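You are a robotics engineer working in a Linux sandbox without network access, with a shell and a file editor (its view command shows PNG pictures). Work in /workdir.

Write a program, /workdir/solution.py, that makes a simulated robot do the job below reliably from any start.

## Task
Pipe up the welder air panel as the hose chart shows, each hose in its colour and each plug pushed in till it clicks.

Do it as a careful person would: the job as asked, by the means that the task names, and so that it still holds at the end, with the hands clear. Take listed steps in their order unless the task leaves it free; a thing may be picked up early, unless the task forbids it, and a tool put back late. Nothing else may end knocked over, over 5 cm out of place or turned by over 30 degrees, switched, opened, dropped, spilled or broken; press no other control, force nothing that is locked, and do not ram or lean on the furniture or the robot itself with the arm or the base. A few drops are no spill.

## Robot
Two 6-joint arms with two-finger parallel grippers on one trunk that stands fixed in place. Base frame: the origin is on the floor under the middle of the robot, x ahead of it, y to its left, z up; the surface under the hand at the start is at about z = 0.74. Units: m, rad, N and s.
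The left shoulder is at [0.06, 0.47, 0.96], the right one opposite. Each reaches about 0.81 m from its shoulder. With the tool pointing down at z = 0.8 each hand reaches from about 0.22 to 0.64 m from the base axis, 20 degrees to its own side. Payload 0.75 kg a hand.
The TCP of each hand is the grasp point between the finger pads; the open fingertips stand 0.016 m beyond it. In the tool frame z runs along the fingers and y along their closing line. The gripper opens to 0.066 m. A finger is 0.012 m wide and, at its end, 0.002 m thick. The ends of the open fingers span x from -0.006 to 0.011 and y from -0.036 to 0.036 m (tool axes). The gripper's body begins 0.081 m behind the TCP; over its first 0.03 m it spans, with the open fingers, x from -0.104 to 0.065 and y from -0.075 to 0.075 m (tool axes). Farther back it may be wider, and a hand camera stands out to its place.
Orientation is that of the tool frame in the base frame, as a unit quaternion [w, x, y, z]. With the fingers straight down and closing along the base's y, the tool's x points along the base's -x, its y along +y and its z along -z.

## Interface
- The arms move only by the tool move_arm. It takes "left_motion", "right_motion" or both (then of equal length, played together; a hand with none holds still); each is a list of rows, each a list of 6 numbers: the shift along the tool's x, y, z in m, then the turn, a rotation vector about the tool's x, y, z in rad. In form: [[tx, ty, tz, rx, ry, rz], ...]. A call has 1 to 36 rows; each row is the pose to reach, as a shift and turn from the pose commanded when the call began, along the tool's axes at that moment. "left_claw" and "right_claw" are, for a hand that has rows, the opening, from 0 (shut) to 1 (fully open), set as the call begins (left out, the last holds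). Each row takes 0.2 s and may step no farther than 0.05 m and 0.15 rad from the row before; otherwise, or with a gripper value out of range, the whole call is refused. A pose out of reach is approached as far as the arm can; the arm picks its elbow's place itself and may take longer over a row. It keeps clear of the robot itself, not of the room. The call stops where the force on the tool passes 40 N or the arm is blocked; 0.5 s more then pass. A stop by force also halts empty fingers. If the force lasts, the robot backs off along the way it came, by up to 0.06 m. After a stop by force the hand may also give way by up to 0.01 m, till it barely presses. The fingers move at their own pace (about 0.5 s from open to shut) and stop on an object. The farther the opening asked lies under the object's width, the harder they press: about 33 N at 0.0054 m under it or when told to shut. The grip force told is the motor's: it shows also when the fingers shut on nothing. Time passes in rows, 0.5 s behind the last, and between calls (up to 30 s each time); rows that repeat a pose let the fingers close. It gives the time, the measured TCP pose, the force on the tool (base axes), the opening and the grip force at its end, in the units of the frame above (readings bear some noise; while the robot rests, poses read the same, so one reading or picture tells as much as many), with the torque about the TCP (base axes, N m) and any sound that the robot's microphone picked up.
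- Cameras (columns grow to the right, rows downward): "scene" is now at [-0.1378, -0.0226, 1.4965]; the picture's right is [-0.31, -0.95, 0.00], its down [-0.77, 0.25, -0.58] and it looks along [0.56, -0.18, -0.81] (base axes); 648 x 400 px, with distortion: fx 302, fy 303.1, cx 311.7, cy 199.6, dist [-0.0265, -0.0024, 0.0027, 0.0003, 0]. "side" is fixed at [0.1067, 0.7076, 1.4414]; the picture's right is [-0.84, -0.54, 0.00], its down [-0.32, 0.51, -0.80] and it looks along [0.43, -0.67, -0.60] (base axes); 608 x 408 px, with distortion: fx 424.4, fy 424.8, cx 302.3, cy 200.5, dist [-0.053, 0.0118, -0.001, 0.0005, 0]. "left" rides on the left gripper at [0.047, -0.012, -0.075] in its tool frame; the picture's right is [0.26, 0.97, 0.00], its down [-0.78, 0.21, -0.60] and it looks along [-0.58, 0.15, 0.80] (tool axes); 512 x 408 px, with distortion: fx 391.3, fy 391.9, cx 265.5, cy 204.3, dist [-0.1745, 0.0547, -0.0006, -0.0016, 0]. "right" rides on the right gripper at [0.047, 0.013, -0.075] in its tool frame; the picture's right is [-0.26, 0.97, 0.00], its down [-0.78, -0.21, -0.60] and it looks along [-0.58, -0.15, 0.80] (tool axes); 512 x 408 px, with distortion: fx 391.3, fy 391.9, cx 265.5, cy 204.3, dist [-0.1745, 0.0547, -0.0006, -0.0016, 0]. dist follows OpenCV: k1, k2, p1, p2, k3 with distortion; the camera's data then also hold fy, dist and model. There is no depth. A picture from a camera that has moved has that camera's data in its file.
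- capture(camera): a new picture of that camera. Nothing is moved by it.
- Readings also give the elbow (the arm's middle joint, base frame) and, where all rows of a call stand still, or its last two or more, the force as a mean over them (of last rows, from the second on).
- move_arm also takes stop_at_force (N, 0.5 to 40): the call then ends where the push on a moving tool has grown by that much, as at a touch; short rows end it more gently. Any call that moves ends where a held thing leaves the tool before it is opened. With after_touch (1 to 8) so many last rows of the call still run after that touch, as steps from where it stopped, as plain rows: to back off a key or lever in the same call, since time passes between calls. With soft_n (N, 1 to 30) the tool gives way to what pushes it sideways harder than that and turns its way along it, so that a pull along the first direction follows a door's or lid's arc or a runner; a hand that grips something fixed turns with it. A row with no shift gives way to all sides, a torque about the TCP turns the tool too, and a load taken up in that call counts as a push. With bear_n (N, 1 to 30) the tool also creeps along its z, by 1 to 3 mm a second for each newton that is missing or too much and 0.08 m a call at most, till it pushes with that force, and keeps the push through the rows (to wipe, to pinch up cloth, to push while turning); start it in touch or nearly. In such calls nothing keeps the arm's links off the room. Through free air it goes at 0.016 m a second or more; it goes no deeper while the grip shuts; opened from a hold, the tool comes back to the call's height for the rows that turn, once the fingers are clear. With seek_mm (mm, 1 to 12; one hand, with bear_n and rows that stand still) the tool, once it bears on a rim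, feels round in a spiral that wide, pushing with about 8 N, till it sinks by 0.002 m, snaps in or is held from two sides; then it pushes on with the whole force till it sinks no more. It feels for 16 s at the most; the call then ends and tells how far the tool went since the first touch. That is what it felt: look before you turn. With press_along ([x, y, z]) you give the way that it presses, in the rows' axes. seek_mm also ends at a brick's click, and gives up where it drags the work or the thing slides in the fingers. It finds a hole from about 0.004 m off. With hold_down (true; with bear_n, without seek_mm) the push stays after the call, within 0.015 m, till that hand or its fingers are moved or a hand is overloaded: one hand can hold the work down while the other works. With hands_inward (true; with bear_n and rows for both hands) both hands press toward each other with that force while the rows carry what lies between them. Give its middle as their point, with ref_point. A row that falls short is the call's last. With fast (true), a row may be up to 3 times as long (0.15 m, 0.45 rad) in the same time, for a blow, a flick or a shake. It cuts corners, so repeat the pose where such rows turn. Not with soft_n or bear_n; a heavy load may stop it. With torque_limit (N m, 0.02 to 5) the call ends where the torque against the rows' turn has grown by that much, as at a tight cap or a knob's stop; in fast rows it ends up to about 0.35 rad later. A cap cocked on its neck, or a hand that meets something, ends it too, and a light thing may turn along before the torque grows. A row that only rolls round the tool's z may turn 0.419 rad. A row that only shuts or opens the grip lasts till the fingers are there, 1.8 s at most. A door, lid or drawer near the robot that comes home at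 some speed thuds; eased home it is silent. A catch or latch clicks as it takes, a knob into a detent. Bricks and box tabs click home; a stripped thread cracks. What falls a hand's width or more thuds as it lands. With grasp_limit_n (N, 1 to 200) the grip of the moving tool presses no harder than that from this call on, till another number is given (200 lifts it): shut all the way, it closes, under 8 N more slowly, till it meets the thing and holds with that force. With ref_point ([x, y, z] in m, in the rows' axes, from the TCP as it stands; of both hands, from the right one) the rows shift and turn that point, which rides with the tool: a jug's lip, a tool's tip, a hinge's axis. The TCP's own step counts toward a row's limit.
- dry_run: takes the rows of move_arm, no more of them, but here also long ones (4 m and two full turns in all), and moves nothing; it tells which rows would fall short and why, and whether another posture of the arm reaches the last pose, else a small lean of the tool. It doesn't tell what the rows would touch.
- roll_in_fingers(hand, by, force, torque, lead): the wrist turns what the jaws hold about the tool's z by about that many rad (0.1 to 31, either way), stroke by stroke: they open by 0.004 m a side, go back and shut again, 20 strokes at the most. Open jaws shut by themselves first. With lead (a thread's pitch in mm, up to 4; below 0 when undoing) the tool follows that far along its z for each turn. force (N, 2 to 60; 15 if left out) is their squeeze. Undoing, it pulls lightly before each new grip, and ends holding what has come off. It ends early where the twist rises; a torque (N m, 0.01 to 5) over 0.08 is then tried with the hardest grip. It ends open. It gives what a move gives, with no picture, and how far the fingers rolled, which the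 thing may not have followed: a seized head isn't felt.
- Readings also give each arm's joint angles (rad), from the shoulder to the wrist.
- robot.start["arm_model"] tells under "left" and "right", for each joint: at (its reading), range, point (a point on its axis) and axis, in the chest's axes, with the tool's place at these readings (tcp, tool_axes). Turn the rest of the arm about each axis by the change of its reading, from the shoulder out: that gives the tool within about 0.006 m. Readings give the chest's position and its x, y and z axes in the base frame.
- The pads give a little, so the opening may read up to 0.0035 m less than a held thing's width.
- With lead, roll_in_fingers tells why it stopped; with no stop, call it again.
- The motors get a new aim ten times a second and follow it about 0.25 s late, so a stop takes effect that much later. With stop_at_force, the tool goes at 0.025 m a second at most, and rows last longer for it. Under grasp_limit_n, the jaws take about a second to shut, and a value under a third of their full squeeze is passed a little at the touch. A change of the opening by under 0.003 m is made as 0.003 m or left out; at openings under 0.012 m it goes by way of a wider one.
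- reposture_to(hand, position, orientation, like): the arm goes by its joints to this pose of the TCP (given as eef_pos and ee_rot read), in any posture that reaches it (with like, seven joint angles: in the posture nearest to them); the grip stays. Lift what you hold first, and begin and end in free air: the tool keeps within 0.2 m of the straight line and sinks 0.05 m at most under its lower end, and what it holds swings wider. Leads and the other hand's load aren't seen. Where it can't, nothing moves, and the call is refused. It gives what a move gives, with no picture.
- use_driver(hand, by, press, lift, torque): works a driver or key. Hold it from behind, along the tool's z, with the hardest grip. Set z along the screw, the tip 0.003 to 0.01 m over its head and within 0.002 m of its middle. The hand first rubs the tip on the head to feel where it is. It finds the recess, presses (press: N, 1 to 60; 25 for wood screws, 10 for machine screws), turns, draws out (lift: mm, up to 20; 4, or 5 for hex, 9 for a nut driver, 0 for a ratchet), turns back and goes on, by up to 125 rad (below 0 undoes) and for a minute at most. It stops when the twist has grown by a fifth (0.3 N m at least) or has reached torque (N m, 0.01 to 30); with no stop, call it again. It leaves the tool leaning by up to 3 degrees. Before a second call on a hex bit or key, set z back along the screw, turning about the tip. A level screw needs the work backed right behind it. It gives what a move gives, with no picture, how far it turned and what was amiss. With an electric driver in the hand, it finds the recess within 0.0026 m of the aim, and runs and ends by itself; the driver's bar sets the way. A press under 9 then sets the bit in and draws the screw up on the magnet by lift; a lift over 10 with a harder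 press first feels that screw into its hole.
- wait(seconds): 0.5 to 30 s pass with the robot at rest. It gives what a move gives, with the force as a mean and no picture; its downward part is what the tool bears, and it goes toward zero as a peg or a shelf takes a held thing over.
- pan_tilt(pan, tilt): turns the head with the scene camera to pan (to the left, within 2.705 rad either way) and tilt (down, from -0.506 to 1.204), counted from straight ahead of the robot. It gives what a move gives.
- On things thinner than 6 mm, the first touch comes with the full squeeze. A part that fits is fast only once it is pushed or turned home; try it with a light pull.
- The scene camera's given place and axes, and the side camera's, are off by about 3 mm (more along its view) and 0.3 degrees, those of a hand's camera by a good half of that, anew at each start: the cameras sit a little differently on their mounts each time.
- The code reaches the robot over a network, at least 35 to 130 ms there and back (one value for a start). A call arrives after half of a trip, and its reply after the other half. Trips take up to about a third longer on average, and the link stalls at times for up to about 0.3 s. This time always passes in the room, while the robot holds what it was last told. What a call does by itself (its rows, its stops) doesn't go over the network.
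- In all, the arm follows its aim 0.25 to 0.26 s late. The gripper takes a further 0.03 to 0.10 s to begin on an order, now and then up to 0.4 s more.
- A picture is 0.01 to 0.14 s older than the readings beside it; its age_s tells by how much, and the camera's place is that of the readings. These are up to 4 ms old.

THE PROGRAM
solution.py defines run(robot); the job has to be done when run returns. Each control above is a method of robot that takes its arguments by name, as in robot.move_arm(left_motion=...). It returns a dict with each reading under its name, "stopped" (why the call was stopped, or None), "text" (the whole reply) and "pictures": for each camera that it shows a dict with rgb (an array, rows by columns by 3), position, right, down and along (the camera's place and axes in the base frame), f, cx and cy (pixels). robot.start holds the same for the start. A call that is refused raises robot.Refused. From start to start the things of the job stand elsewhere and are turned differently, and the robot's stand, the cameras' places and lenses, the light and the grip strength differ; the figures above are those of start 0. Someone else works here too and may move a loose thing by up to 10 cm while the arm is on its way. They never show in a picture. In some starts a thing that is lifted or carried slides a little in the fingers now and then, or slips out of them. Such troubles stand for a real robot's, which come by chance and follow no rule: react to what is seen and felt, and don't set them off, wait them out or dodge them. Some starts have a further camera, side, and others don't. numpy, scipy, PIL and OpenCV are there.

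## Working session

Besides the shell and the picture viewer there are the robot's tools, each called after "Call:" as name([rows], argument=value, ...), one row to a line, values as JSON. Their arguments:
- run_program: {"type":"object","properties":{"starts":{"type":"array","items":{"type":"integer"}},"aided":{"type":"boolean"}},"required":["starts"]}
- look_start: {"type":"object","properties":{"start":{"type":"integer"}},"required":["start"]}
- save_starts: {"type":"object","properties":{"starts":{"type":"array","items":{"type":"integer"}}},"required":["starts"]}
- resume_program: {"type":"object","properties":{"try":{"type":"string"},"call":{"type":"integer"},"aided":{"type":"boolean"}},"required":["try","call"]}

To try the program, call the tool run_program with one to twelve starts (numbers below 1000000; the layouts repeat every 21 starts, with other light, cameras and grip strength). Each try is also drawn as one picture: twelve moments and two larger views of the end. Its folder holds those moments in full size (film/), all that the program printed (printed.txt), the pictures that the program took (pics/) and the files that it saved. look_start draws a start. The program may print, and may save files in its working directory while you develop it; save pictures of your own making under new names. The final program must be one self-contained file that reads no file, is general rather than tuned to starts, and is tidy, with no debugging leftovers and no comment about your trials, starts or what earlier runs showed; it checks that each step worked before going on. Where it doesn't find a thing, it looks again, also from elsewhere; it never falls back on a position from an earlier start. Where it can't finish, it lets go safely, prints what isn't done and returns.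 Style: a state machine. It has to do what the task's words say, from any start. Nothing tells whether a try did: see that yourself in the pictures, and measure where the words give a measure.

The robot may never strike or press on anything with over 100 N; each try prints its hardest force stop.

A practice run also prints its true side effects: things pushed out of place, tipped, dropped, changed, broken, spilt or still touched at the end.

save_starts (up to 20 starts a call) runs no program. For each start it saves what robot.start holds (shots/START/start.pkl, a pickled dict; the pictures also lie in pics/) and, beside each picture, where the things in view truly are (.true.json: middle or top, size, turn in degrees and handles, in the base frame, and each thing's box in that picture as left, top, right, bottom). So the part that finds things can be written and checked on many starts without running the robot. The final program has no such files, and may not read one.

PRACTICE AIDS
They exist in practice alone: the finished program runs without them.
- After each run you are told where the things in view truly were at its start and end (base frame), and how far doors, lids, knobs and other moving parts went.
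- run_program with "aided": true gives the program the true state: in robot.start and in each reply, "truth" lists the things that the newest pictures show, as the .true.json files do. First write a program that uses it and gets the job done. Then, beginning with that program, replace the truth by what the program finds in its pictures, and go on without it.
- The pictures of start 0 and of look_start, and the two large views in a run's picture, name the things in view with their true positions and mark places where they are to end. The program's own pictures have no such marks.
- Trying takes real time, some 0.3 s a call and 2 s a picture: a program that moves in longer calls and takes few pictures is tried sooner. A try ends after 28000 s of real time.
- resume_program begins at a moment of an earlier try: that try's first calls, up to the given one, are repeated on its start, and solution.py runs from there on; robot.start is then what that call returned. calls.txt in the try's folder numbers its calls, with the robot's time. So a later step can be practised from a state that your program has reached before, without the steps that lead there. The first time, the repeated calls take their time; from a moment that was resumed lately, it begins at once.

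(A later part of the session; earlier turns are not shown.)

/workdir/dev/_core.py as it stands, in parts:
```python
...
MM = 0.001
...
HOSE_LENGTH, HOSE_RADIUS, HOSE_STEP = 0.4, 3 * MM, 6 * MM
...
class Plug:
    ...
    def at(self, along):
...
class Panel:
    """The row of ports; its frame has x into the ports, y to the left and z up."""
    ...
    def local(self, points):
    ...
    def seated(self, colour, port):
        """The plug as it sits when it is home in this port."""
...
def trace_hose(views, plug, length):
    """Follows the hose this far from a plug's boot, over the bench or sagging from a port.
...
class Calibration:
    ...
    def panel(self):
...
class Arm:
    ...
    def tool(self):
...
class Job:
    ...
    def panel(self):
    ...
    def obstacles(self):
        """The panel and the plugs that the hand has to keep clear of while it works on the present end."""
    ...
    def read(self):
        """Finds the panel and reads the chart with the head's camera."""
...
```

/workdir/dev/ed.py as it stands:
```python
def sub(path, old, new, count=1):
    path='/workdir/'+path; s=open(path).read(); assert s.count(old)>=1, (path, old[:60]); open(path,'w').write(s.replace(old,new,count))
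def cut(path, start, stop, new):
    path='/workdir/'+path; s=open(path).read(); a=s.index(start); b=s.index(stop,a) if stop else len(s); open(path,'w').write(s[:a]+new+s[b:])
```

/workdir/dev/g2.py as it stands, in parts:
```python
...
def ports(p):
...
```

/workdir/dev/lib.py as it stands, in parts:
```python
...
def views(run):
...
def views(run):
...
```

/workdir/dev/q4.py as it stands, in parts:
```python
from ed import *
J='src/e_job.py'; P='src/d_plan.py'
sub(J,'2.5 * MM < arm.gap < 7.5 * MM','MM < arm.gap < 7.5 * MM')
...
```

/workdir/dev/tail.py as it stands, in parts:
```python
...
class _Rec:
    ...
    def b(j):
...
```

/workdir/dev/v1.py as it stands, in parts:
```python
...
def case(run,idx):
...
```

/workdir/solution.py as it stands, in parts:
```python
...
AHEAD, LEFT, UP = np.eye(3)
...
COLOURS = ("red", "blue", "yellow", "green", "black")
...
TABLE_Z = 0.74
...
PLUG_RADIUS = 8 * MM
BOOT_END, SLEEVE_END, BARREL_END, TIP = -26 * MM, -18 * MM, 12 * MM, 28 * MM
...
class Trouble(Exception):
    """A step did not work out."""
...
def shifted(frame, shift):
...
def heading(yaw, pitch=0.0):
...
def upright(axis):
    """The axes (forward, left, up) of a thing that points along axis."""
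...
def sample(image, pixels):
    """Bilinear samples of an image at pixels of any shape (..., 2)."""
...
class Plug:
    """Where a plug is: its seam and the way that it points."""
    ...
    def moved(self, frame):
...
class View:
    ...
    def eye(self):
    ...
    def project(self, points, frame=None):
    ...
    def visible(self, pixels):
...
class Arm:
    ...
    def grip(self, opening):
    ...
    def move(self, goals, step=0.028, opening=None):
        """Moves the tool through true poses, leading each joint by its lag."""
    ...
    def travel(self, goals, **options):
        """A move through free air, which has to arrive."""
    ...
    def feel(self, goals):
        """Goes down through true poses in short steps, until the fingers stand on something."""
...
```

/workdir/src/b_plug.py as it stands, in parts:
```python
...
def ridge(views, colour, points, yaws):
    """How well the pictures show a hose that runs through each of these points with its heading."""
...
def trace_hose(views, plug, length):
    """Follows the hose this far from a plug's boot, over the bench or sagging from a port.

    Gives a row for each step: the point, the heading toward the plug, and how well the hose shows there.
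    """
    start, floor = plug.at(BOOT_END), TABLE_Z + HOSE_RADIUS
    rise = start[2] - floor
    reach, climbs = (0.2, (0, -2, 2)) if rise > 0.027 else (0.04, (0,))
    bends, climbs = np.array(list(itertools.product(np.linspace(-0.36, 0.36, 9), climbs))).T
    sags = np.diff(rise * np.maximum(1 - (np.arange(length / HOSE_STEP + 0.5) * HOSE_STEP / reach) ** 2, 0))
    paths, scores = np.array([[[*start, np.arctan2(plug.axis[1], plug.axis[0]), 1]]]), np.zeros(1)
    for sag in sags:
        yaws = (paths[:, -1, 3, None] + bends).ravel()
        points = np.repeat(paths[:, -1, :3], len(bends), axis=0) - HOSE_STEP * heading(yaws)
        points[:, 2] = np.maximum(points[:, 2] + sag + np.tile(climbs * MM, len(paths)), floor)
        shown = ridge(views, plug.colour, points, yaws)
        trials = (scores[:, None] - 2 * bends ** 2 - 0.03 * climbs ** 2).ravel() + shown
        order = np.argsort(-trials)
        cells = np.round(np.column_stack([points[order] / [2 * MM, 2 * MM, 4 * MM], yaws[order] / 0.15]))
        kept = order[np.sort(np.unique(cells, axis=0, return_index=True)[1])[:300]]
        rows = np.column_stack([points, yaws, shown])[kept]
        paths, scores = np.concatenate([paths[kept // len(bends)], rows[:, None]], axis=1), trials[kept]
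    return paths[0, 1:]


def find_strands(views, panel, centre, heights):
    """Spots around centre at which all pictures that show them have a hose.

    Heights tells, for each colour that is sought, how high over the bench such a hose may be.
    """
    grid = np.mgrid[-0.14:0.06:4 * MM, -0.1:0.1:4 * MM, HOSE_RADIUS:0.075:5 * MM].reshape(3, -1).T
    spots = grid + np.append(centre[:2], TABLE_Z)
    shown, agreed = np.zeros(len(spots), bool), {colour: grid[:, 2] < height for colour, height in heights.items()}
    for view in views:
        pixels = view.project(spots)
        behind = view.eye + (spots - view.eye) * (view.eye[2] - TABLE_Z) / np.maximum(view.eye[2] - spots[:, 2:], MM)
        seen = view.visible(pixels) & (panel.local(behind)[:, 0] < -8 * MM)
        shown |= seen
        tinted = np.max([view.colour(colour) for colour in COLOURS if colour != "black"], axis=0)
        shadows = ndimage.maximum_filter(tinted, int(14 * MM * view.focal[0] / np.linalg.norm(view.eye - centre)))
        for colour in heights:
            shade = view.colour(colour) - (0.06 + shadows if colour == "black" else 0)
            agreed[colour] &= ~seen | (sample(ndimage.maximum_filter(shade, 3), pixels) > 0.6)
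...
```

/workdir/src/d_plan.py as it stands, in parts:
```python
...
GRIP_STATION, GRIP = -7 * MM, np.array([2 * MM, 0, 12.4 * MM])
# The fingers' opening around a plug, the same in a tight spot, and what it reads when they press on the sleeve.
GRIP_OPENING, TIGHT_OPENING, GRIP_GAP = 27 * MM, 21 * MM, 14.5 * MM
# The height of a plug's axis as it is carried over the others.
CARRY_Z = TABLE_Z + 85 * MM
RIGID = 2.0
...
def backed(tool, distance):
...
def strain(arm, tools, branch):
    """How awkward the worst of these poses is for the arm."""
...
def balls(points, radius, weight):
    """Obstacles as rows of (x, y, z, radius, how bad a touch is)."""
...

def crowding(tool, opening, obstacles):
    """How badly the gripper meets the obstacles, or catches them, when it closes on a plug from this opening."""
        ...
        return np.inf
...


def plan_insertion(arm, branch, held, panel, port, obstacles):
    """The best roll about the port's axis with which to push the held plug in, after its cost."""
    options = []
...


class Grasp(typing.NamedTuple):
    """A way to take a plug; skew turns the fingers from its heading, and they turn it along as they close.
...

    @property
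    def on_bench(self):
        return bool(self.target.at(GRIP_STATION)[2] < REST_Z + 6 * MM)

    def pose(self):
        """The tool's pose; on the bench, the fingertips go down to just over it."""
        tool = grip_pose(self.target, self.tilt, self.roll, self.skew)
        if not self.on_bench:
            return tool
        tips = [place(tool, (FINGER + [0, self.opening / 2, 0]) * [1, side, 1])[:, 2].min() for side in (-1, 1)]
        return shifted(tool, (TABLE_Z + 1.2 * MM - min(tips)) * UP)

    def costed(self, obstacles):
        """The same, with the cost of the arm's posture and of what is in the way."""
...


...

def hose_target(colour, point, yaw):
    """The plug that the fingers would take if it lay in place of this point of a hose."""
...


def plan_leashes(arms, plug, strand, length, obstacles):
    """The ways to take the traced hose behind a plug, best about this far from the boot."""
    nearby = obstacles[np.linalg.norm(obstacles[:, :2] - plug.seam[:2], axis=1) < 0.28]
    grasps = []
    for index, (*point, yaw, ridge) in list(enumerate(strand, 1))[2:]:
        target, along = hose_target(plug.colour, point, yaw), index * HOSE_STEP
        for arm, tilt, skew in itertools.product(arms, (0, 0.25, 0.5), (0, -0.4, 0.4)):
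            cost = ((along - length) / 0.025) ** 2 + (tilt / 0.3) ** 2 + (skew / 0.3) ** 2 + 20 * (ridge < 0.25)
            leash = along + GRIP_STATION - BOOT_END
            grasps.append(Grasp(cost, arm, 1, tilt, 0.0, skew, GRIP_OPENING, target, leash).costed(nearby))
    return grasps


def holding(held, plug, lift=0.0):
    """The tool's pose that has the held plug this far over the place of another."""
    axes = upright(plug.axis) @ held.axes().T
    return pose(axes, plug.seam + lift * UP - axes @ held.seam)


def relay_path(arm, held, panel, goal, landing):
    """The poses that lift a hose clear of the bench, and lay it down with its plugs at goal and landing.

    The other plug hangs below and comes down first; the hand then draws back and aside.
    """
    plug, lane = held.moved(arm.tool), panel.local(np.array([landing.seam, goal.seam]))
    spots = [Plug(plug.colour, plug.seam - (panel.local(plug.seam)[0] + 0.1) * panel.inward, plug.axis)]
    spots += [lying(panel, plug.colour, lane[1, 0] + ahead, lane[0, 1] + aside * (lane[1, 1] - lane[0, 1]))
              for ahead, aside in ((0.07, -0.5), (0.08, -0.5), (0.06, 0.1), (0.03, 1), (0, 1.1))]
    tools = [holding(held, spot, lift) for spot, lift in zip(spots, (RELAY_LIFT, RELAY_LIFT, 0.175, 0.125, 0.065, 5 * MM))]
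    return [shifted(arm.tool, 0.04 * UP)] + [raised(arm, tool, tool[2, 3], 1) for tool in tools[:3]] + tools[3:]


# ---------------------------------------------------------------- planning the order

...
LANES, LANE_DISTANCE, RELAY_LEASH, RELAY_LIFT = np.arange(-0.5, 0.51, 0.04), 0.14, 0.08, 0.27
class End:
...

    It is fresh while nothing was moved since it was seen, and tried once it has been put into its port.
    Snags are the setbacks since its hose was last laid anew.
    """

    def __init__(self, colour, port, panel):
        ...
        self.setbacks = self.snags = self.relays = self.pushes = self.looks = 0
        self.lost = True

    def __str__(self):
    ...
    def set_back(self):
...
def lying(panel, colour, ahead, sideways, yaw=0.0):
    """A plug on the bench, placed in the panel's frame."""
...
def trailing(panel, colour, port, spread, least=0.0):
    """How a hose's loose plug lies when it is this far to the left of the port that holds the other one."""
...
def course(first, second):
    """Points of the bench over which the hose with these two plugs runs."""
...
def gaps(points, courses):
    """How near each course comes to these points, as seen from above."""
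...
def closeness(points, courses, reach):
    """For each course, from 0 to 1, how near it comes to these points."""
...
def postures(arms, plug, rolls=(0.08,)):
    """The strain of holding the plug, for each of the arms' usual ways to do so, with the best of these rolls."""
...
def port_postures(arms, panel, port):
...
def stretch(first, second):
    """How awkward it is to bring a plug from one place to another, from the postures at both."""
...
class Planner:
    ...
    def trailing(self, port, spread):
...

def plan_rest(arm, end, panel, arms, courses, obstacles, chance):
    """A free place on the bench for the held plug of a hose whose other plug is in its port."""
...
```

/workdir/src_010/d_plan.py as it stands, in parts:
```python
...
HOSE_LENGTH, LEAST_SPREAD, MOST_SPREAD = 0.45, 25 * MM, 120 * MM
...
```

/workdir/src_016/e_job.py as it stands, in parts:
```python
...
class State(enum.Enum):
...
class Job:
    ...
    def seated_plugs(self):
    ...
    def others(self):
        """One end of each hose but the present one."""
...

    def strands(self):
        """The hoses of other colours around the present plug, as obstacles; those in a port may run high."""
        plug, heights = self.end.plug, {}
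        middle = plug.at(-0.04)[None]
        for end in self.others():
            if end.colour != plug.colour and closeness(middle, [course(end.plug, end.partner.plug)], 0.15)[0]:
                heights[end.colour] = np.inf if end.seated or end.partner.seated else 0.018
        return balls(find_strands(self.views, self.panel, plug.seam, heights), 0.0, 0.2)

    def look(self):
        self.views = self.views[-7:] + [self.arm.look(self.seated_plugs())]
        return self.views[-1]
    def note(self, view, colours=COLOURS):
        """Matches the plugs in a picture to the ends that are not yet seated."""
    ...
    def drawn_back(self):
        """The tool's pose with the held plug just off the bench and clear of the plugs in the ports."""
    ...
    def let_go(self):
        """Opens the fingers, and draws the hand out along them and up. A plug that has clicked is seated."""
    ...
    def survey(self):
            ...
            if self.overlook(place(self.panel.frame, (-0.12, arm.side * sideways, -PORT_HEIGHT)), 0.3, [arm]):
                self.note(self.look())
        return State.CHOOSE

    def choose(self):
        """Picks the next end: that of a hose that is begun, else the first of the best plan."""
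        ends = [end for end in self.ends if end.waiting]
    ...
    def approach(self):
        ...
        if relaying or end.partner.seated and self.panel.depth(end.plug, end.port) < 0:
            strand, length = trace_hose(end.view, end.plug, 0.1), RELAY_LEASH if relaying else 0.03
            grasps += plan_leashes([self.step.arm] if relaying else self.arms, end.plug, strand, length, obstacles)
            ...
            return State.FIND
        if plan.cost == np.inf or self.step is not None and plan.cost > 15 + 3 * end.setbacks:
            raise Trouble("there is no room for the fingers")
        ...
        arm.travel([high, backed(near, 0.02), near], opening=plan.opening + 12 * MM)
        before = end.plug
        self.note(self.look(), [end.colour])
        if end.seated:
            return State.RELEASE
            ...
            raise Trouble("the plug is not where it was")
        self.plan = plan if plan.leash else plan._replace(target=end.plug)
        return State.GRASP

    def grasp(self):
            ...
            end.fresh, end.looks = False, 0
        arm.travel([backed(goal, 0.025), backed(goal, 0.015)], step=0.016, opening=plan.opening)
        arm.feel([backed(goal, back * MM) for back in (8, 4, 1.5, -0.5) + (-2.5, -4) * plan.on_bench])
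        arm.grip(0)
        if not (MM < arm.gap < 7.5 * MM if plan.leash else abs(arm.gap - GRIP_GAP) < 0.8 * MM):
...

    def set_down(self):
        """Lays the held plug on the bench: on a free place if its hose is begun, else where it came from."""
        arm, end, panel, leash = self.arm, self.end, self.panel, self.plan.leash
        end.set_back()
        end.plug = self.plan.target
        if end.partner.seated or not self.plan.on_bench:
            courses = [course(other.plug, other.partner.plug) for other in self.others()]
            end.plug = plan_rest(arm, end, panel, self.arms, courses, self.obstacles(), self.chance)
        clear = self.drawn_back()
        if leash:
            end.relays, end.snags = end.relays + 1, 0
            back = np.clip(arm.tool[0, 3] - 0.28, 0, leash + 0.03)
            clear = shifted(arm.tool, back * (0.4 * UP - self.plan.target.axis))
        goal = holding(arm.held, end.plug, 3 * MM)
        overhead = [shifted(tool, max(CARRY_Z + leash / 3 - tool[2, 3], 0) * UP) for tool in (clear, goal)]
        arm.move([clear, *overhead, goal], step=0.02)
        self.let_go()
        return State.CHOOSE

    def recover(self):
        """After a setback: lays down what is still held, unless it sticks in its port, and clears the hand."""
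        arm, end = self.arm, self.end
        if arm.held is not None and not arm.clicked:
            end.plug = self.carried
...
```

View /workdir/pics/a.png

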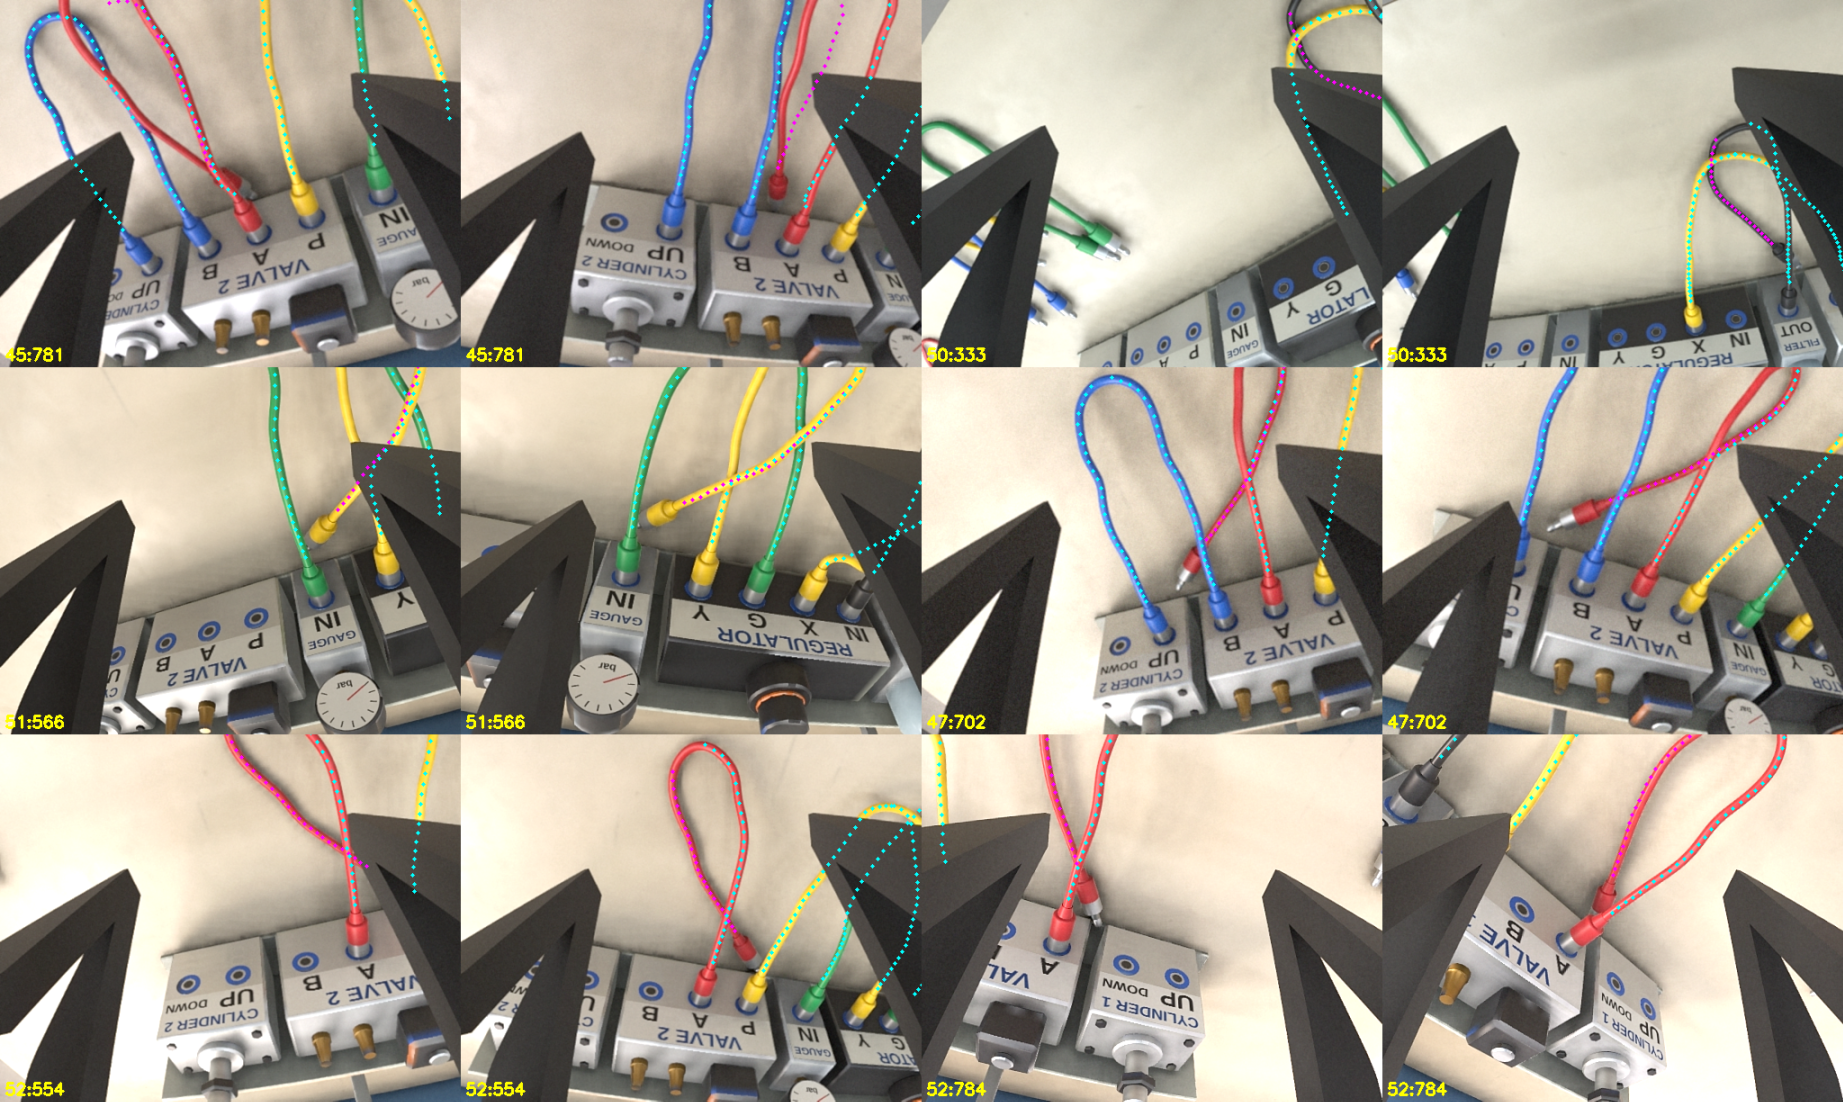

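```bash
cd /workdir/dev; python - <<'E'
from ed import *
f='src/b_plug.py'
sub(f,'''    reach, climbs = (0.2, (0, -2, 2)) if rise > 0.027 else (0.04, (0,))
    bends, climbs = np.array(list(itertools.product(np.linspace(-0.36, 0.36, 9), climbs))).T
''','''    reach, climbs = 0.2 if rise > 0.027 else 0.04, (0, -2, 2) if len(views) > 1 else (0,)
    bends, climbs = np.array(list(itertools.product((0, -0.06, 0.06, -0.14, 0.14, -0.24, 0.24, -0.36, 0.36), climbs))).T
''')
sub(f,"    for sag in sags:\n","    for sag, stiffness in zip(sags, np.interp(np.arange(len(sags)) * HOSE_STEP, (0.1, 0.14), (9, 2))):\n")
sub(f,"scores[:, None] - 2 * bends ** 2 - 0.03 * climbs ** 2","scores[:, None] - stiffness * bends ** 2 - 0.04 * climbs ** 2")
sub(f,"yaws[order] / 0.15]","yaws[order] / 0.1]")
E
python v1.py 45:781 50:333 51:566 47:702 42:664 45:914
```

```text
45:781 8 3.1s [(19, 31, 35, np.float64(0.68)), (48, 43, 32, np.float64(0.85)), (38, 21, 3, np.float64(0.66)), (40, 25, 4, np.float64(0.88)), (40, 31, 10, np.float64(0.9)), (44, 33, 12, np.float64(0.89)), (40, 29, 8, np.float64(0.69))]
50:333 5 1.7s [(3, 3, 3, np.float64(0.6)), (42, 39, 18, np.float64(0.5)), (42, 33, 12, np.float64(0.9)), (42, 33, 10, np.float64(0.85)), (42, 33, 12, np.float64(0.55))]
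51:566 3 1.6s [(15, 19, 19, np.float64(0.93)), (47, 38, 17, np.float64(0.15)), (47, 38, 17, np.float64(0.75)), (49, 38, 17, np.float64(0.62)), (47, 38, 17, np.float64(0.69)), (47, 38, 17, np.float64(0.15))]
47:702 3 1.5s [(3, 3, 3, np.float64(0.9)), (46, 39, 18, np.float64(0.79)), (46, 37, 16, np.float64(0.89)), (46, 37, 16, np.float64(0.88)), (46, 37, 16, np.float64(0.57)), (46, 37, 16, np.float64(0.18))]
42:664 8 2.6s [(3, 3, 3, np.float64(0.32)), (32, 21, 3, np.float64(0.79)), (40, 29, 8, np.float64(0.89)), (46, 37, 16, np.float64(0.86)), (36, 21, 3, np.float64(0.74)), (40, 29, 8, np.float64(0.61))]
45:914 2 0.5s [(3, 3, 3, np.float64(0.63)), (46, 37, 16, np.float64(0.15)), (46, 37, 16, np.float64(0.85)), (46, 37, 16, np.float64(0.42)), (46, 37, 16, np.float64(0.63)), (46, 37, 16, np.float64(0.36)), (46, 37, 16, np.float64(0.18))]
```

View /workdir/pics/a.png

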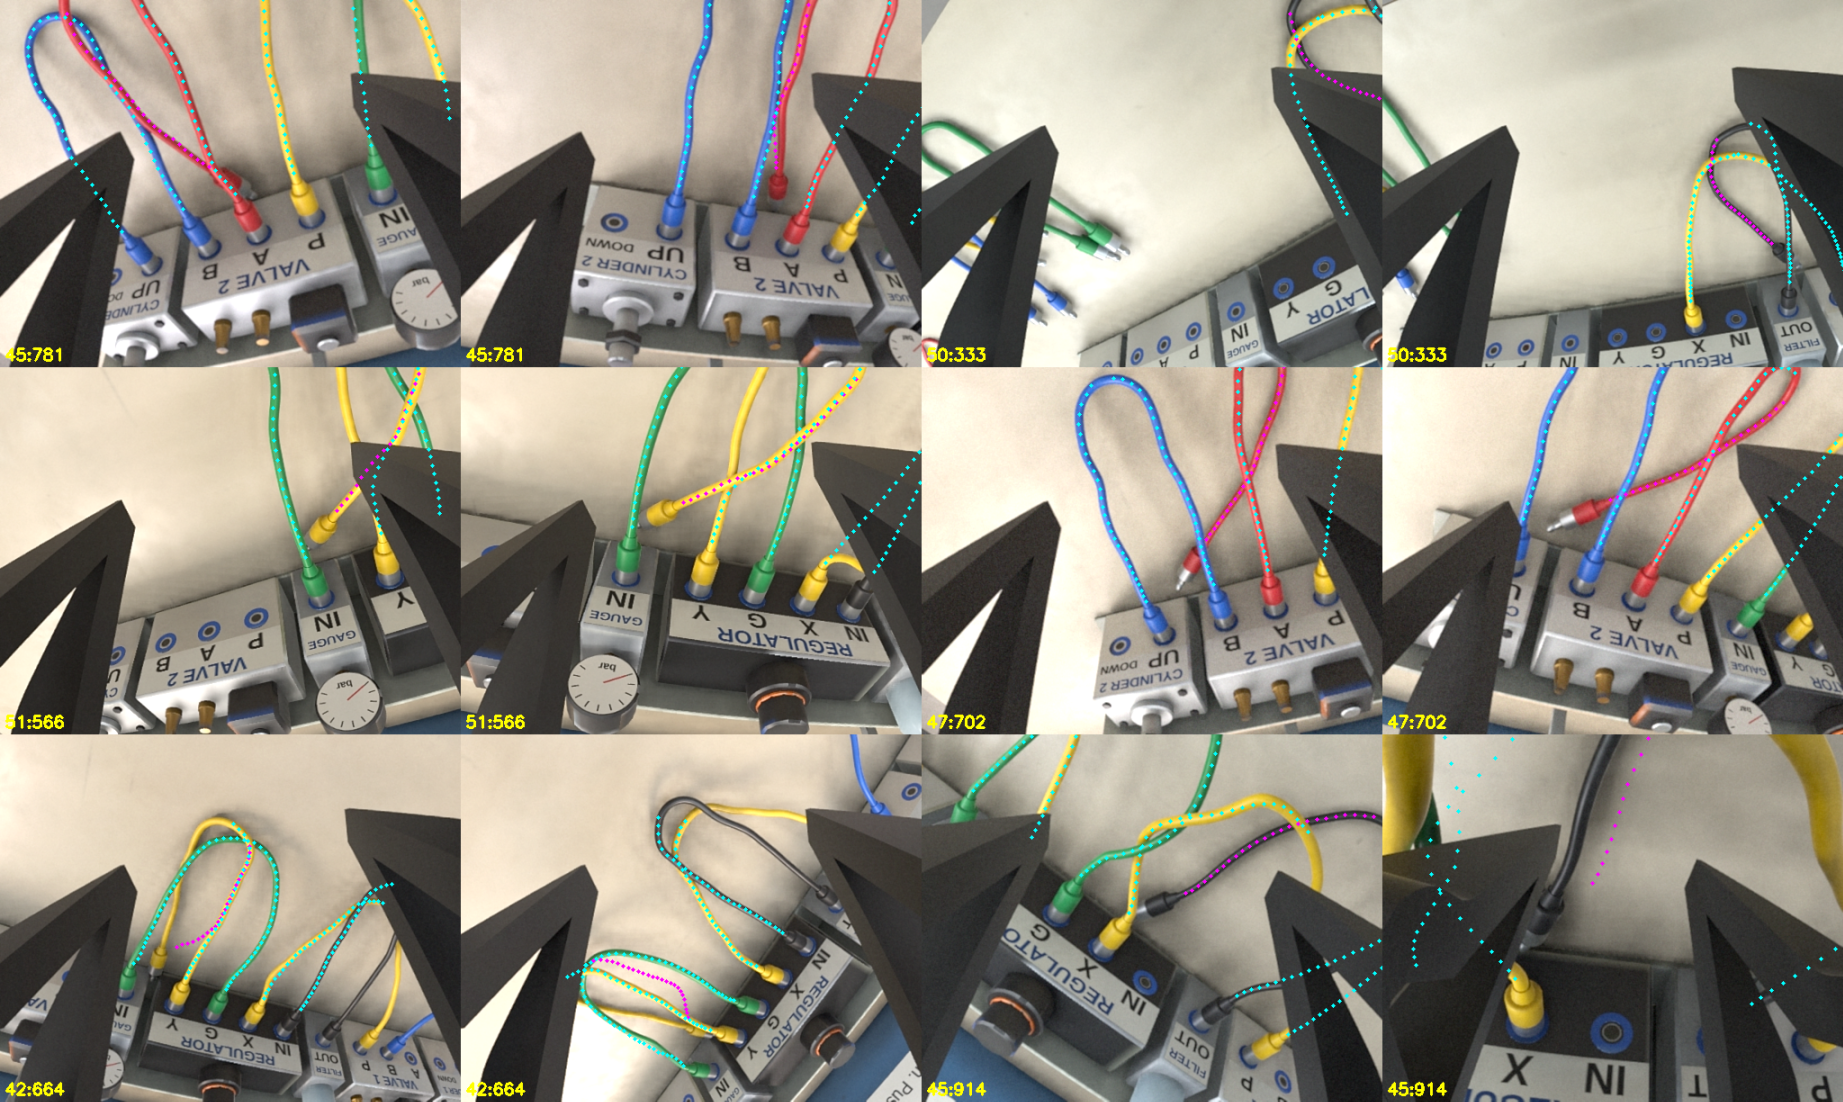

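```bash
cd /workdir/dev; python - <<'E'
from ed import *
f='src/d_plan.py'
cut(f,'def crowding(','def plan_insertion','''def hovering_balls(strand):
    """The traced hose of a seated plug, which gives way the more, the farther it is from the boot."""
    rows = balls(strand[:, :3], HOSE_RADIUS, 0)
    rows[:, 4] = np.interp(np.arange(1, len(rows) + 1) * HOSE_STEP, (0.025, 0.05, 0.08), (RIGID, 1, 0.3))
    return rows


def crowding(tool, opening, obstacles):
    """How badly the gripper meets the obstacles, or catches them, when it closes on a plug from this opening."""
    x, y, z = ((obstacles[:, :3] - tool[:3, 3]) @ tool[:3, :3]).T
    y, rise = np.abs(y) - opening / 2, np.clip((17 * MM - z) / (67 * MM), 0, 1.5)
    edgewise = np.max([-3 * MM - 19 * MM * rise - x, x - 7 * MM - 13 * MM * rise, z - 17 * MM], axis=0)
    fingers = np.maximum(edgewise, y - 1.5 * MM - 28.5 * MM * rise)
    body = np.max([-0.104 - x, x - 0.065, y + opening / 2 - 0.075, z + 0.081], axis=0)
    clearance = np.minimum(fingers, body) - obstacles[:, 3]
    if np.any((clearance < 0.5 * MM) & (obstacles[:, 4] >= RIGID)):
        return np.inf
    caught = np.maximum(edgewise, y) < 2 * MM + np.minimum(obstacles[:, 3], HOSE_RADIUS)
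    touches = obstacles[:, 4] * (np.clip(4 * MM - clearance, 0, 9 * MM) / (2.5 * MM)) ** 2
    return np.max(touches, initial=0) + min(caught @ np.where(obstacles[:, 3] > 0, 12, 4), 28)


''')
E
cat > v2.py <<'E'
from v1 import *
for f in sorted(glob.glob('/workdir/runs/014_start*/trace.txt')):
    run=f.split('/')[3]; txt=open(f).read()
    for m in re.finditer(r'GRASP (\D+)(\d+) t=\d+ #(\d+) (\w) b(\S+) tilt (\S+) roll (\S+) skew (\S+) open (\d+) cost (\S+) at \[(\S+) (\S+) (\S+)\]/(\S+)/\S+ s\S+\n((?:.*\n)+?)    grip gap (\S+)',txt):
        if float(m.group(11))<-62 or float(m.group(13))>20: continue
        try: vs,panel,d,plug=case(run,int(m.group(3)))
        except Exception as e: continue
        near=[(c,p) for c,p in d['seated'] if abs(panel.ports[p][1]-plug.seam[1])<0.12]
        if not near or len(vs)<2: continue
        ob=np.vstack([hovering_balls(trace_hose(vs[:-1],panel.seated(c,p),0.17)) for c,p in near])
        g=Grasp(0,None,1,float(m.group(6)),float(m.group(7)),float(m.group(8)),float(m.group(9))*MM,plug)
        best=min(crowding(Grasp(0,None,1,t,r,k,0.021+0.025*abs(k),plug).pose(),0.021+0.025*abs(k),ob)+(k/0.17)**2+(r/0.12)**2 for t in (0.55,0.65,0.75,0.85) for r in (-0.12,0,0.12) for k in (-0.4,-0.2,0,0.2,0.4))
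        print(run[9:],m.group(3),m.group(1),'x',m.group(11),'yaw',m.group(14),'gap to port %3.0f'%min(abs(panel.local(plug.at(-0.03))[1]-Panel.SIDEWAYS[p])*1000 for c,p in near),'old',m.group(10),'new %.1f best %.1f'%(crowding(g.pose(),g.opening,ob),best),'g',m.group(16),'' if abs(float(m.group(16))-14.6)<0.8 else 'FAIL')
E
python v2.py
```

```text
42 340 black x -34 yaw -28 gap to port   9 old 12.0 new inf best inf g 0.0 FAIL
42 349 black x -30 yaw -30 gap to port  26 old 6.1 new inf best inf g 14.5 
42 439 black x -46 yaw -24 gap to port  27 old 17.8 new inf best 14.9 g 14.6 
42 602 yellow x -23 yaw 8 gap to port  20 old 4.9 new inf best inf g 0.0 FAIL
42 611 yellow x -23 yaw 6 gap to port  19 old 4.8 new inf best inf g 0.0 FAIL
42 896 blue x -27 yaw -20 gap to port  92 old 1.6 new 8.2 best 0.0 g 14.9 
43 277 black x -44 yaw -30 gap to port  16 old 24.4 new inf best 33.2 g 14.8 
43 301 black x -37 yaw -22 gap to port  37 old 23.8 new 3.7 best 1.0 g 14.8 
43 563 blue x -27 yaw 16 gap to port  27 old 7.8 new inf best 25.8 g 14.4 
44 110 red x -61 yaw 34 gap to port  96 old 0.4 new 1.4 best 0.0 g 14.9 
44 431 yellow x -49 yaw -34 gap to port  27 old 5.1 new inf best 14.0 g 15.0 
45 511 yellow x -31 yaw -22 gap to port  24 old 4.8 new inf best inf g 0.0 FAIL
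45 520 yellow x -30 yaw -22 gap to port  24 old 4.4 new inf best 8.0 g 0.0 FAIL
45 630 blue x -48 yaw -32 gap to port  99 old 1.0 new 0.4 best 0.0 g 14.8 
45 746 red x -27 yaw 21 gap to port  19 old 10.7 new inf best inf g 14.0 
45 885 black x -28 yaw -28 gap to port  12 old 24.8 new inf best inf g 2.8 FAIL
45 899 black x -25 yaw -27 gap to port   9 old 25.4 new inf best inf g 2.4 FAIL
47 203 blue x -48 yaw -30 gap to port  77 old 3.6 new 0.0 best 0.0 g 15.0 
47 349 black x -32 yaw -28 gap to port   7 old 11.7 new inf best inf g 0.0 FAIL
47 360 black x -33 yaw -27 gap to port   7 old 10.2 new inf best inf g 0.0 FAIL
48 316 black x -25 yaw 8 gap to port  29 old 4.7 new inf best inf g 14.3 
48 447 green x -49 yaw -28 gap to port  82 old 0.2 new 1.8 best 0.0 g 14.7 
49 129 yellow x -27 yaw 10 gap to port  53 old 0.4 new 3.1 best 0.0 g 14.7 
49 305 black x -27 yaw -6 gap to port  40 old 2.8 new inf best 2.8 g 14.7 
49 367 green x -26 yaw -4 gap to port  51 old 1.8 new 0.0 best 0.0 g 14.7 
49 431 yellow x -27 yaw 3 gap to port  19 old 4.9 new inf best inf g 0.0 FAIL
49 444 yellow x -25 yaw 5 gap to port  17 old 23.4 new inf best inf g 5.5 FAIL
49 614 red x -26 yaw 1 gap to port   0 old 24.0 new inf best inf g 14.7 
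50 109 blue x -61 yaw -37 gap to port  89 old 3.6 new 0.0 best 0.0 g 15.0 
50 298 black x -27 yaw 40 gap to port  21 old 11.5 new inf best inf g 0.0 FAIL
50 350 black x -29 yaw 5 gap to port  41 old 2.9 new 2.1 best 0.0 g 14.9 
51 312 black x -27 yaw -21 gap to port   9 old 24.6 new inf best inf g 14.9 
51 875 blue x -29 yaw 21 gap to port  24 old 5.3 new inf best inf g 0.0 FAIL
51 884 blue x -29 yaw 20 gap to port  25 old 6.2 new inf best inf g 14.5 
52 410 green x -26 yaw -1 gap to port  55 old 0.4 new 0.1 best 0.0 g 14.8 
53 212 black x -48 yaw 60 gap to port  47 old 3.5 new inf best 1.0 g 14.4 
53 290 green x -43 yaw -25 gap to port  78 old 0.6 new 0.2 best 0.0 g 14.6 
53 523 blue x -25 yaw -22 gap to port  97 old 2.0 new 8.1 best 0.0 g 14.4 
```

```bash
cd /workdir/dev; python - <<'E'
from ed import *
f='src/d_plan.py'
sub(f,'(0.025, 0.05, 0.08), (RIGID, 1, 0.3))','(0.025, 0.05, 0.08), (1.9, 1, 0.3))')
sub(f,'''# The fingers' opening around a plug, the same in a tight spot, and what it reads when they press on the sleeve.
GRIP_OPENING, TIGHT_OPENING, GRIP_GAP = 27 * MM, 21 * MM, 14.5 * MM
''','''# The fingers' opening around a plug, the same in a tight spot, and around a hose in a tight spot.
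GRIP_OPENING, TIGHT_OPENING, HOSE_OPENING = 27 * MM, 21 * MM, 17 * MM
# What the opening reads when the fingers press on a sleeve.
GRIP_GAP = 14.5 * MM
''')
sub(f,'''REST_Z + 6 * MM)

    def pose(self):''','''REST_Z + (14 if self.leash else 6) * MM)

    def pose(self):''')
sub(f,'''        if not self.on_bench:
            return tool
''','''        if not self.on_bench:
            return shifted(tool, -11 * MM * UP) if self.leash else tool
''')
sub(f,'''    def costed(self, obstacles):''','''    def way_in(self):
        """The poses by which the fingers come close, and those through which they then feel for the bench.

        In a tight spot they come down behind the sleeve and slide forward, so that they cannot land on a plug.
        """
        tool, touching = self.pose(), (4, 1.5, -0.5) + (-2.5, -4) * self.on_bench
        if self.on_bench and not self.leash and self.opening < GRIP_OPENING:
            coming = [shifted(tool, MM * (up * UP - back * self.target.axis)) for back, up in ((44, 21), (22, 10), (6, 6))]
        else:
            coming, touching = [backed(tool, 0.025), backed(tool, 0.015)], (8,) + touching
        return coming, [backed(tool, back * MM) for back in touching]

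    def costed(self, obstacles):''')
cut(f,'def hose_target(','def holding(','''def plan_leashes(arms, plug, strand, length, obstacles):
    """The ways to take the traced hose behind a plug, where it shows well and best about this far from the boot."""
    nearby = obstacles[np.linalg.norm(obstacles[:, :2] - plug.seam[:2], axis=1) < 0.32]
    grasps = []
    for index in range(3, len(strand)):
        along, axis = index * HOSE_STEP, heading(strand[index - 1, 3])
        target = Plug(plug.colour, strand[index - 1, :3] + (PLUG_RADIUS - HOSE_RADIUS) * UP - GRIP_STATION * axis, axis)
        doubt = np.interp(strand[index - 2:index + 1, 4].mean(), (0.2, 0.45), (20, 0))
        doubt += np.interp(strand[:index, 4].mean(), (0.2, 0.45), (10, 0)) + ((along - length) / 0.04) ** 2
        for arm, tilt, skew, opening in itertools.product(arms, (0, 0.25, 0.5), (0, -0.4, 0.4), (GRIP_OPENING, HOSE_OPENING)):
            cost = doubt + (tilt / 0.3) ** 2 + (skew / 0.3) ** 2 + 1.5 * (opening < GRIP_OPENING)
            leash = along + GRIP_STATION - BOOT_END
            grasps.append(Grasp(cost, arm, 1, tilt, 0.0, skew, opening + 0.012 * abs(skew), target, leash).costed(nearby))
    return grasps


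def centred(view, target):
    """A leash's target, moved sideways onto the hose as a close picture shows it."""
    axes, shifts = upright(target.axis), np.arange(-6, 7) * MM
    points = target.at(GRIP_STATION) - (PLUG_RADIUS - HOSE_RADIUS) * UP + shifts[:, None] * axes[:, 1]
    yaws = np.full(len(shifts), np.arctan2(axes[1, 0], axes[0, 0]))
    shown = np.mean([ridge([view], target.colour, points + along * MM * axes[:, 0], yaws) for along in (-4, 0, 4)], axis=0)
    shown = ndimage.gaussian_filter1d(shown, 1.2, mode="nearest") - (shifts / 0.015) ** 2
    return target.moved(pose(position=shifts[shown.argmax()] * axes[:, 1]))


def taut(plug, leash, anchor):
    """Whether a hose that is held this far behind a plug is too short to reach its other plug, the anchor."""
    span = np.linalg.norm(plug.at(GRIP_STATION - leash - 0.02) - anchor.at(BOOT_END - 0.025))
    return span + 0.065 > HOSE_LENGTH + BOOT_END + GRIP_STATION - leash


''')
cut(f,'    plug, lane = held.moved(arm.tool), panel.local','    tools = [holding(held, spot, lift)','''    plug, (back, lane, _) = held.moved(arm.tool), panel.local(goal.seam)
    side = np.sign((landing.seam - goal.seam) @ panel.left)
    spots = [Plug(plug.colour, plug.seam - (panel.local(plug.seam)[0] + 0.1) * panel.inward, plug.axis)]
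    spots += [lying(panel, plug.colour, back + ahead, lane + side * aside)
              for ahead, aside in ((0.07, 0.08), (0.08, 0.08), (0.06, 0.05), (0.03, 0.005), (0, 0))]
''')
cut(f,'def plan_rest(',None,'''def plan_rest(arm, leash, end, panel, arms, others, obstacles, chance):
    """A free place on the bench for the held plug of a hose whose other plug is in its port.

    The farther it is swung aside, the less it tends to roll back to the panel's foot.
    """
    home, anchor = port_postures(arms, panel, end.port), panel.seated(end.colour, end.partner.port)
    courses = [course(other.plug, other.partner.plug) for other in others]
    weights = [16 if other.seated or other.partner.seated else 5 for other in others]
    options = []
    for spread, least in itertools.product(np.arange(-0.18, 0.19, 0.01), (0.07, 0.1, 0.13)):
        plug = trailing(panel, end.colour, end.partner.port, spread, least)
        tool = holding(arm.held, plug, 2 * MM)
        cost = strain(arm, [tool, shifted(tool, 0.07 * UP)], arm.branch) + min(crowding(tool, 0.035, obstacles), 60)
        cost += stretch(postures(arms, plug), home) + closeness(body(plug), courses, 0.07) @ weights
        cost += np.interp(abs(spread), (0, 0.05, 0.11, 0.16), (14, 6, 3, 0)) + abs((tool - arm.tool)[1, 3]) / 0.06
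        options.append((cost + 100 * taut(plug, leash, anchor) + min(end.setbacks, 3) * chance.random(), plug))
    return min(options, key=lambda option: option[0])[1]
''')
sub(f,'''    Snags are the setbacks since its hose was last laid anew.
''','''    Snags are the setbacks since its hose was last laid anew, and attempts the points at which it was grasped.
''')
sub(f,'''        self.lost = True
''','''        self.lost, self.attempts = True, []
''')
sub(f,'''    @property
    def expected(self):''','''    def repeats(self, grasp):
        """How often it was grasped at about this point before."""
        point = grasp.target.at(GRIP_STATION)
        return sum(max(1 - np.linalg.norm(point - attempt) / 0.04, 0) for attempt in self.attempts)

    @property
    def expected(self):''')

f='src/e_job.py'
cut(f,'    def strands(self):','    def look(self):','''    def strands(self):
        """The hoses around the present plug, as obstacles: those from the ports, and loose ones of other colours."""
        plug, middle = self.end.plug, self.end.plug.at(-0.04)
        colours = {end.colour for end in self.others() if not (end.seated and end.partner.seated)
                   and gaps(middle[None], [course(end.plug, end.partner.plug)])[0] < 0.15}
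        rows = [hovering_balls(trace_hose(self.views, seated, 0.17)) for seated in self.seated_plugs()
                if abs((seated.seam - middle) @ self.panel.left) < 0.19]
        return np.vstack(rows + [balls(find_strands(self.views, self.panel, plug.seam, colours - {plug.colour}), 0.0, 0.2)])

''')
sub(f,'self.views = self.views[-7:] +','self.views = self.views[-5:] +')
sub(f,'''                self.note(self.look())
        return State.CHOOSE

    def choose''','''                self.note(self.look())
        self.views = []
        return State.CHOOSE

    def choose''')
cut(f,'            strand, length = trace_hose(end.view','        if plan.cost == np.inf or','''            arms, length, longest = ([self.step.arm], RELAY_LEASH, 0.11) if relaying else (self.arms, 0.04, 0.14)
            grasps += plan_leashes(arms, end.plug, trace_hose(self.views, end.plug, longest), length, obstacles)
        costs = [grasp.cost + (grasp.arm is not self.arm) + 7 * end.repeats(grasp) + (10 + 2 * end.relays) * (grasp.leash > 0)
                 for grasp in grasps]
        plan = grasps[np.argmin(costs + min(end.snags, 4) * self.chance.random(len(grasps)))]
        if end.looks < (3 if plan.leash and not relaying else 2 if plan.cost > 9 else 1):
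            return State.FIND
''')
sub(f,'''        before = end.plug
        self.note(self.look(), [end.colour])
''','''        before, view = end.plug, self.look()
        self.note(view, [end.colour])
''')
sub(f,"        self.plan = plan if plan.leash else plan._replace(target=end.plug)\n","        self.plan = plan._replace(target=centred(view, plan.target) if plan.leash else end.plug)\n")
cut(f,'        arm.travel([backed(goal, 0.025), backed(goal, 0.015)]','        arm.grip(0)','''        self.end.attempts.append(plan.target.at(GRIP_STATION))
        coming, touching = plan.way_in()
        arm.travel(coming, step=0.016, opening=plan.opening)
        arm.feel(touching)
        if (goal - arm.tool)[:3, 3] @ goal[:3, 2] > 7 * MM:
            raise Trouble("the fingers were held up")
''')
cut(f,'    def set_down(self):','    def recover(self):','''    def set_down(self):
        """Lays the held plug on the bench: on a free place if its hose is begun, else in the lane that it came from."""
        arm, end, panel, leash = self.arm, self.end, self.panel, self.plan.leash
        end.set_back()
        if end.partner.seated or not self.plan.on_bench:
            end.plug = plan_rest(arm, leash, end, panel, self.arms, self.others(), self.obstacles(), self.chance)
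        else:
            forward = max(-0.1 - panel.local(self.plan.target.seam)[0], 0)
            end.plug = self.plan.target.moved(pose(position=forward * panel.inward))
        clear = self.drawn_back()
        if leash and end.partner.seated:
            end.relays += 1
            for back in np.arange(0.01, min(leash + 0.03, arm.tool[0, 3] - 0.28), 0.01):
                tool = shifted(arm.tool, back * (0.25 * UP - self.plan.target.axis))
                if not taut(arm.held.moved(shifted(tool, 0.05 * UP)), leash, end.partner.plug):
                    clear = tool
        goal = holding(arm.held, end.plug, 3 * MM)
        overhead = [shifted(tool, max(CARRY_Z - tool[2, 3], 0) * UP) for tool in (clear, goal)]
        arm.move([clear, *overhead, goal], step=0.02)
        self.let_go()
        return State.CHOOSE

''')
f='src/b_plug.py'
cut(f,'\ndef find_strands(',None,'''def find_strands(views, panel, centre, colours):
    """Spots low over the bench around centre at which all pictures that show them have a hose of one of these colours."""
    grid = np.mgrid[-0.14:0.06:4 * MM, -0.1:0.1:4 * MM, HOSE_RADIUS:0.018:5 * MM].reshape(3, -1).T
    spots = grid + np.append(centre[:2], TABLE_Z)
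    shown, agreed = np.zeros(len(spots), bool), {colour: np.ones(len(spots), bool) for colour in colours}
    for view in views:
        pixels = view.project(spots)
        behind = view.eye + (spots - view.eye) * (view.eye[2] - TABLE_Z) / np.maximum(view.eye[2] - spots[:, 2:], MM)
        seen = view.visible(pixels) & (panel.local(behind)[:, 0] < -8 * MM)
        shown |= seen
        tinted = np.max([view.colour(colour) for colour in COLOURS if colour != "black"], axis=0)
        shadows = ndimage.maximum_filter(tinted, int(14 * MM * view.focal[0] / np.linalg.norm(view.eye - centre)))
        for colour in colours:
            shade = view.colour(colour) - (0.06 + shadows if colour == "black" else 0)
            agreed[colour] &= ~seen | (sample(ndimage.maximum_filter(shade, 3), pixels) > 0.6)
    return spots[shown & (sum(agreed.values()) > 0)]


''')
E
cd ..; grep -n "end.view\|\.view\b" src/*.py; grep -n -B3 -A1 "^def find_strands" src/b_plug.py; tail -3 src/d_plan.py | cat -A | cut -c1-60; ./build.sh 16; python -m pyflakes solution.py 2>&1 | head
```

```text
src/b_panel.py:85:        return np.append(view.project(middle), np.log(np.linalg.norm(middle - view.eye) * RING_RADIUS / values[2]))
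src/d_plan.py:258:        self.colour, self.port, self.partner, self.view = colour, port, None, None
src/d_plan.py:268:        self.plug, self.view, self.lost, self.fresh = plug, view, False, True
300-        paths, scores = np.concatenate([paths[kept // len(bends)], rows[:, None]], axis=1), trials[kept]
301-    return paths[0, 1:]
302-
303:def find_strands(views, panel, centre, colours):
304-    """Spots low over the bench around centre at which all pictures that show them have a hose of one of these colours."""
        cost += np.interp(abs(spread), (0, 0.05, 0.11, 0.16)
        options.append((cost + 100 * taut(plug, leash, ancho
    return min(options, key=lambda option: option[0])[1]$
python3.13: No module named pyflakes
```

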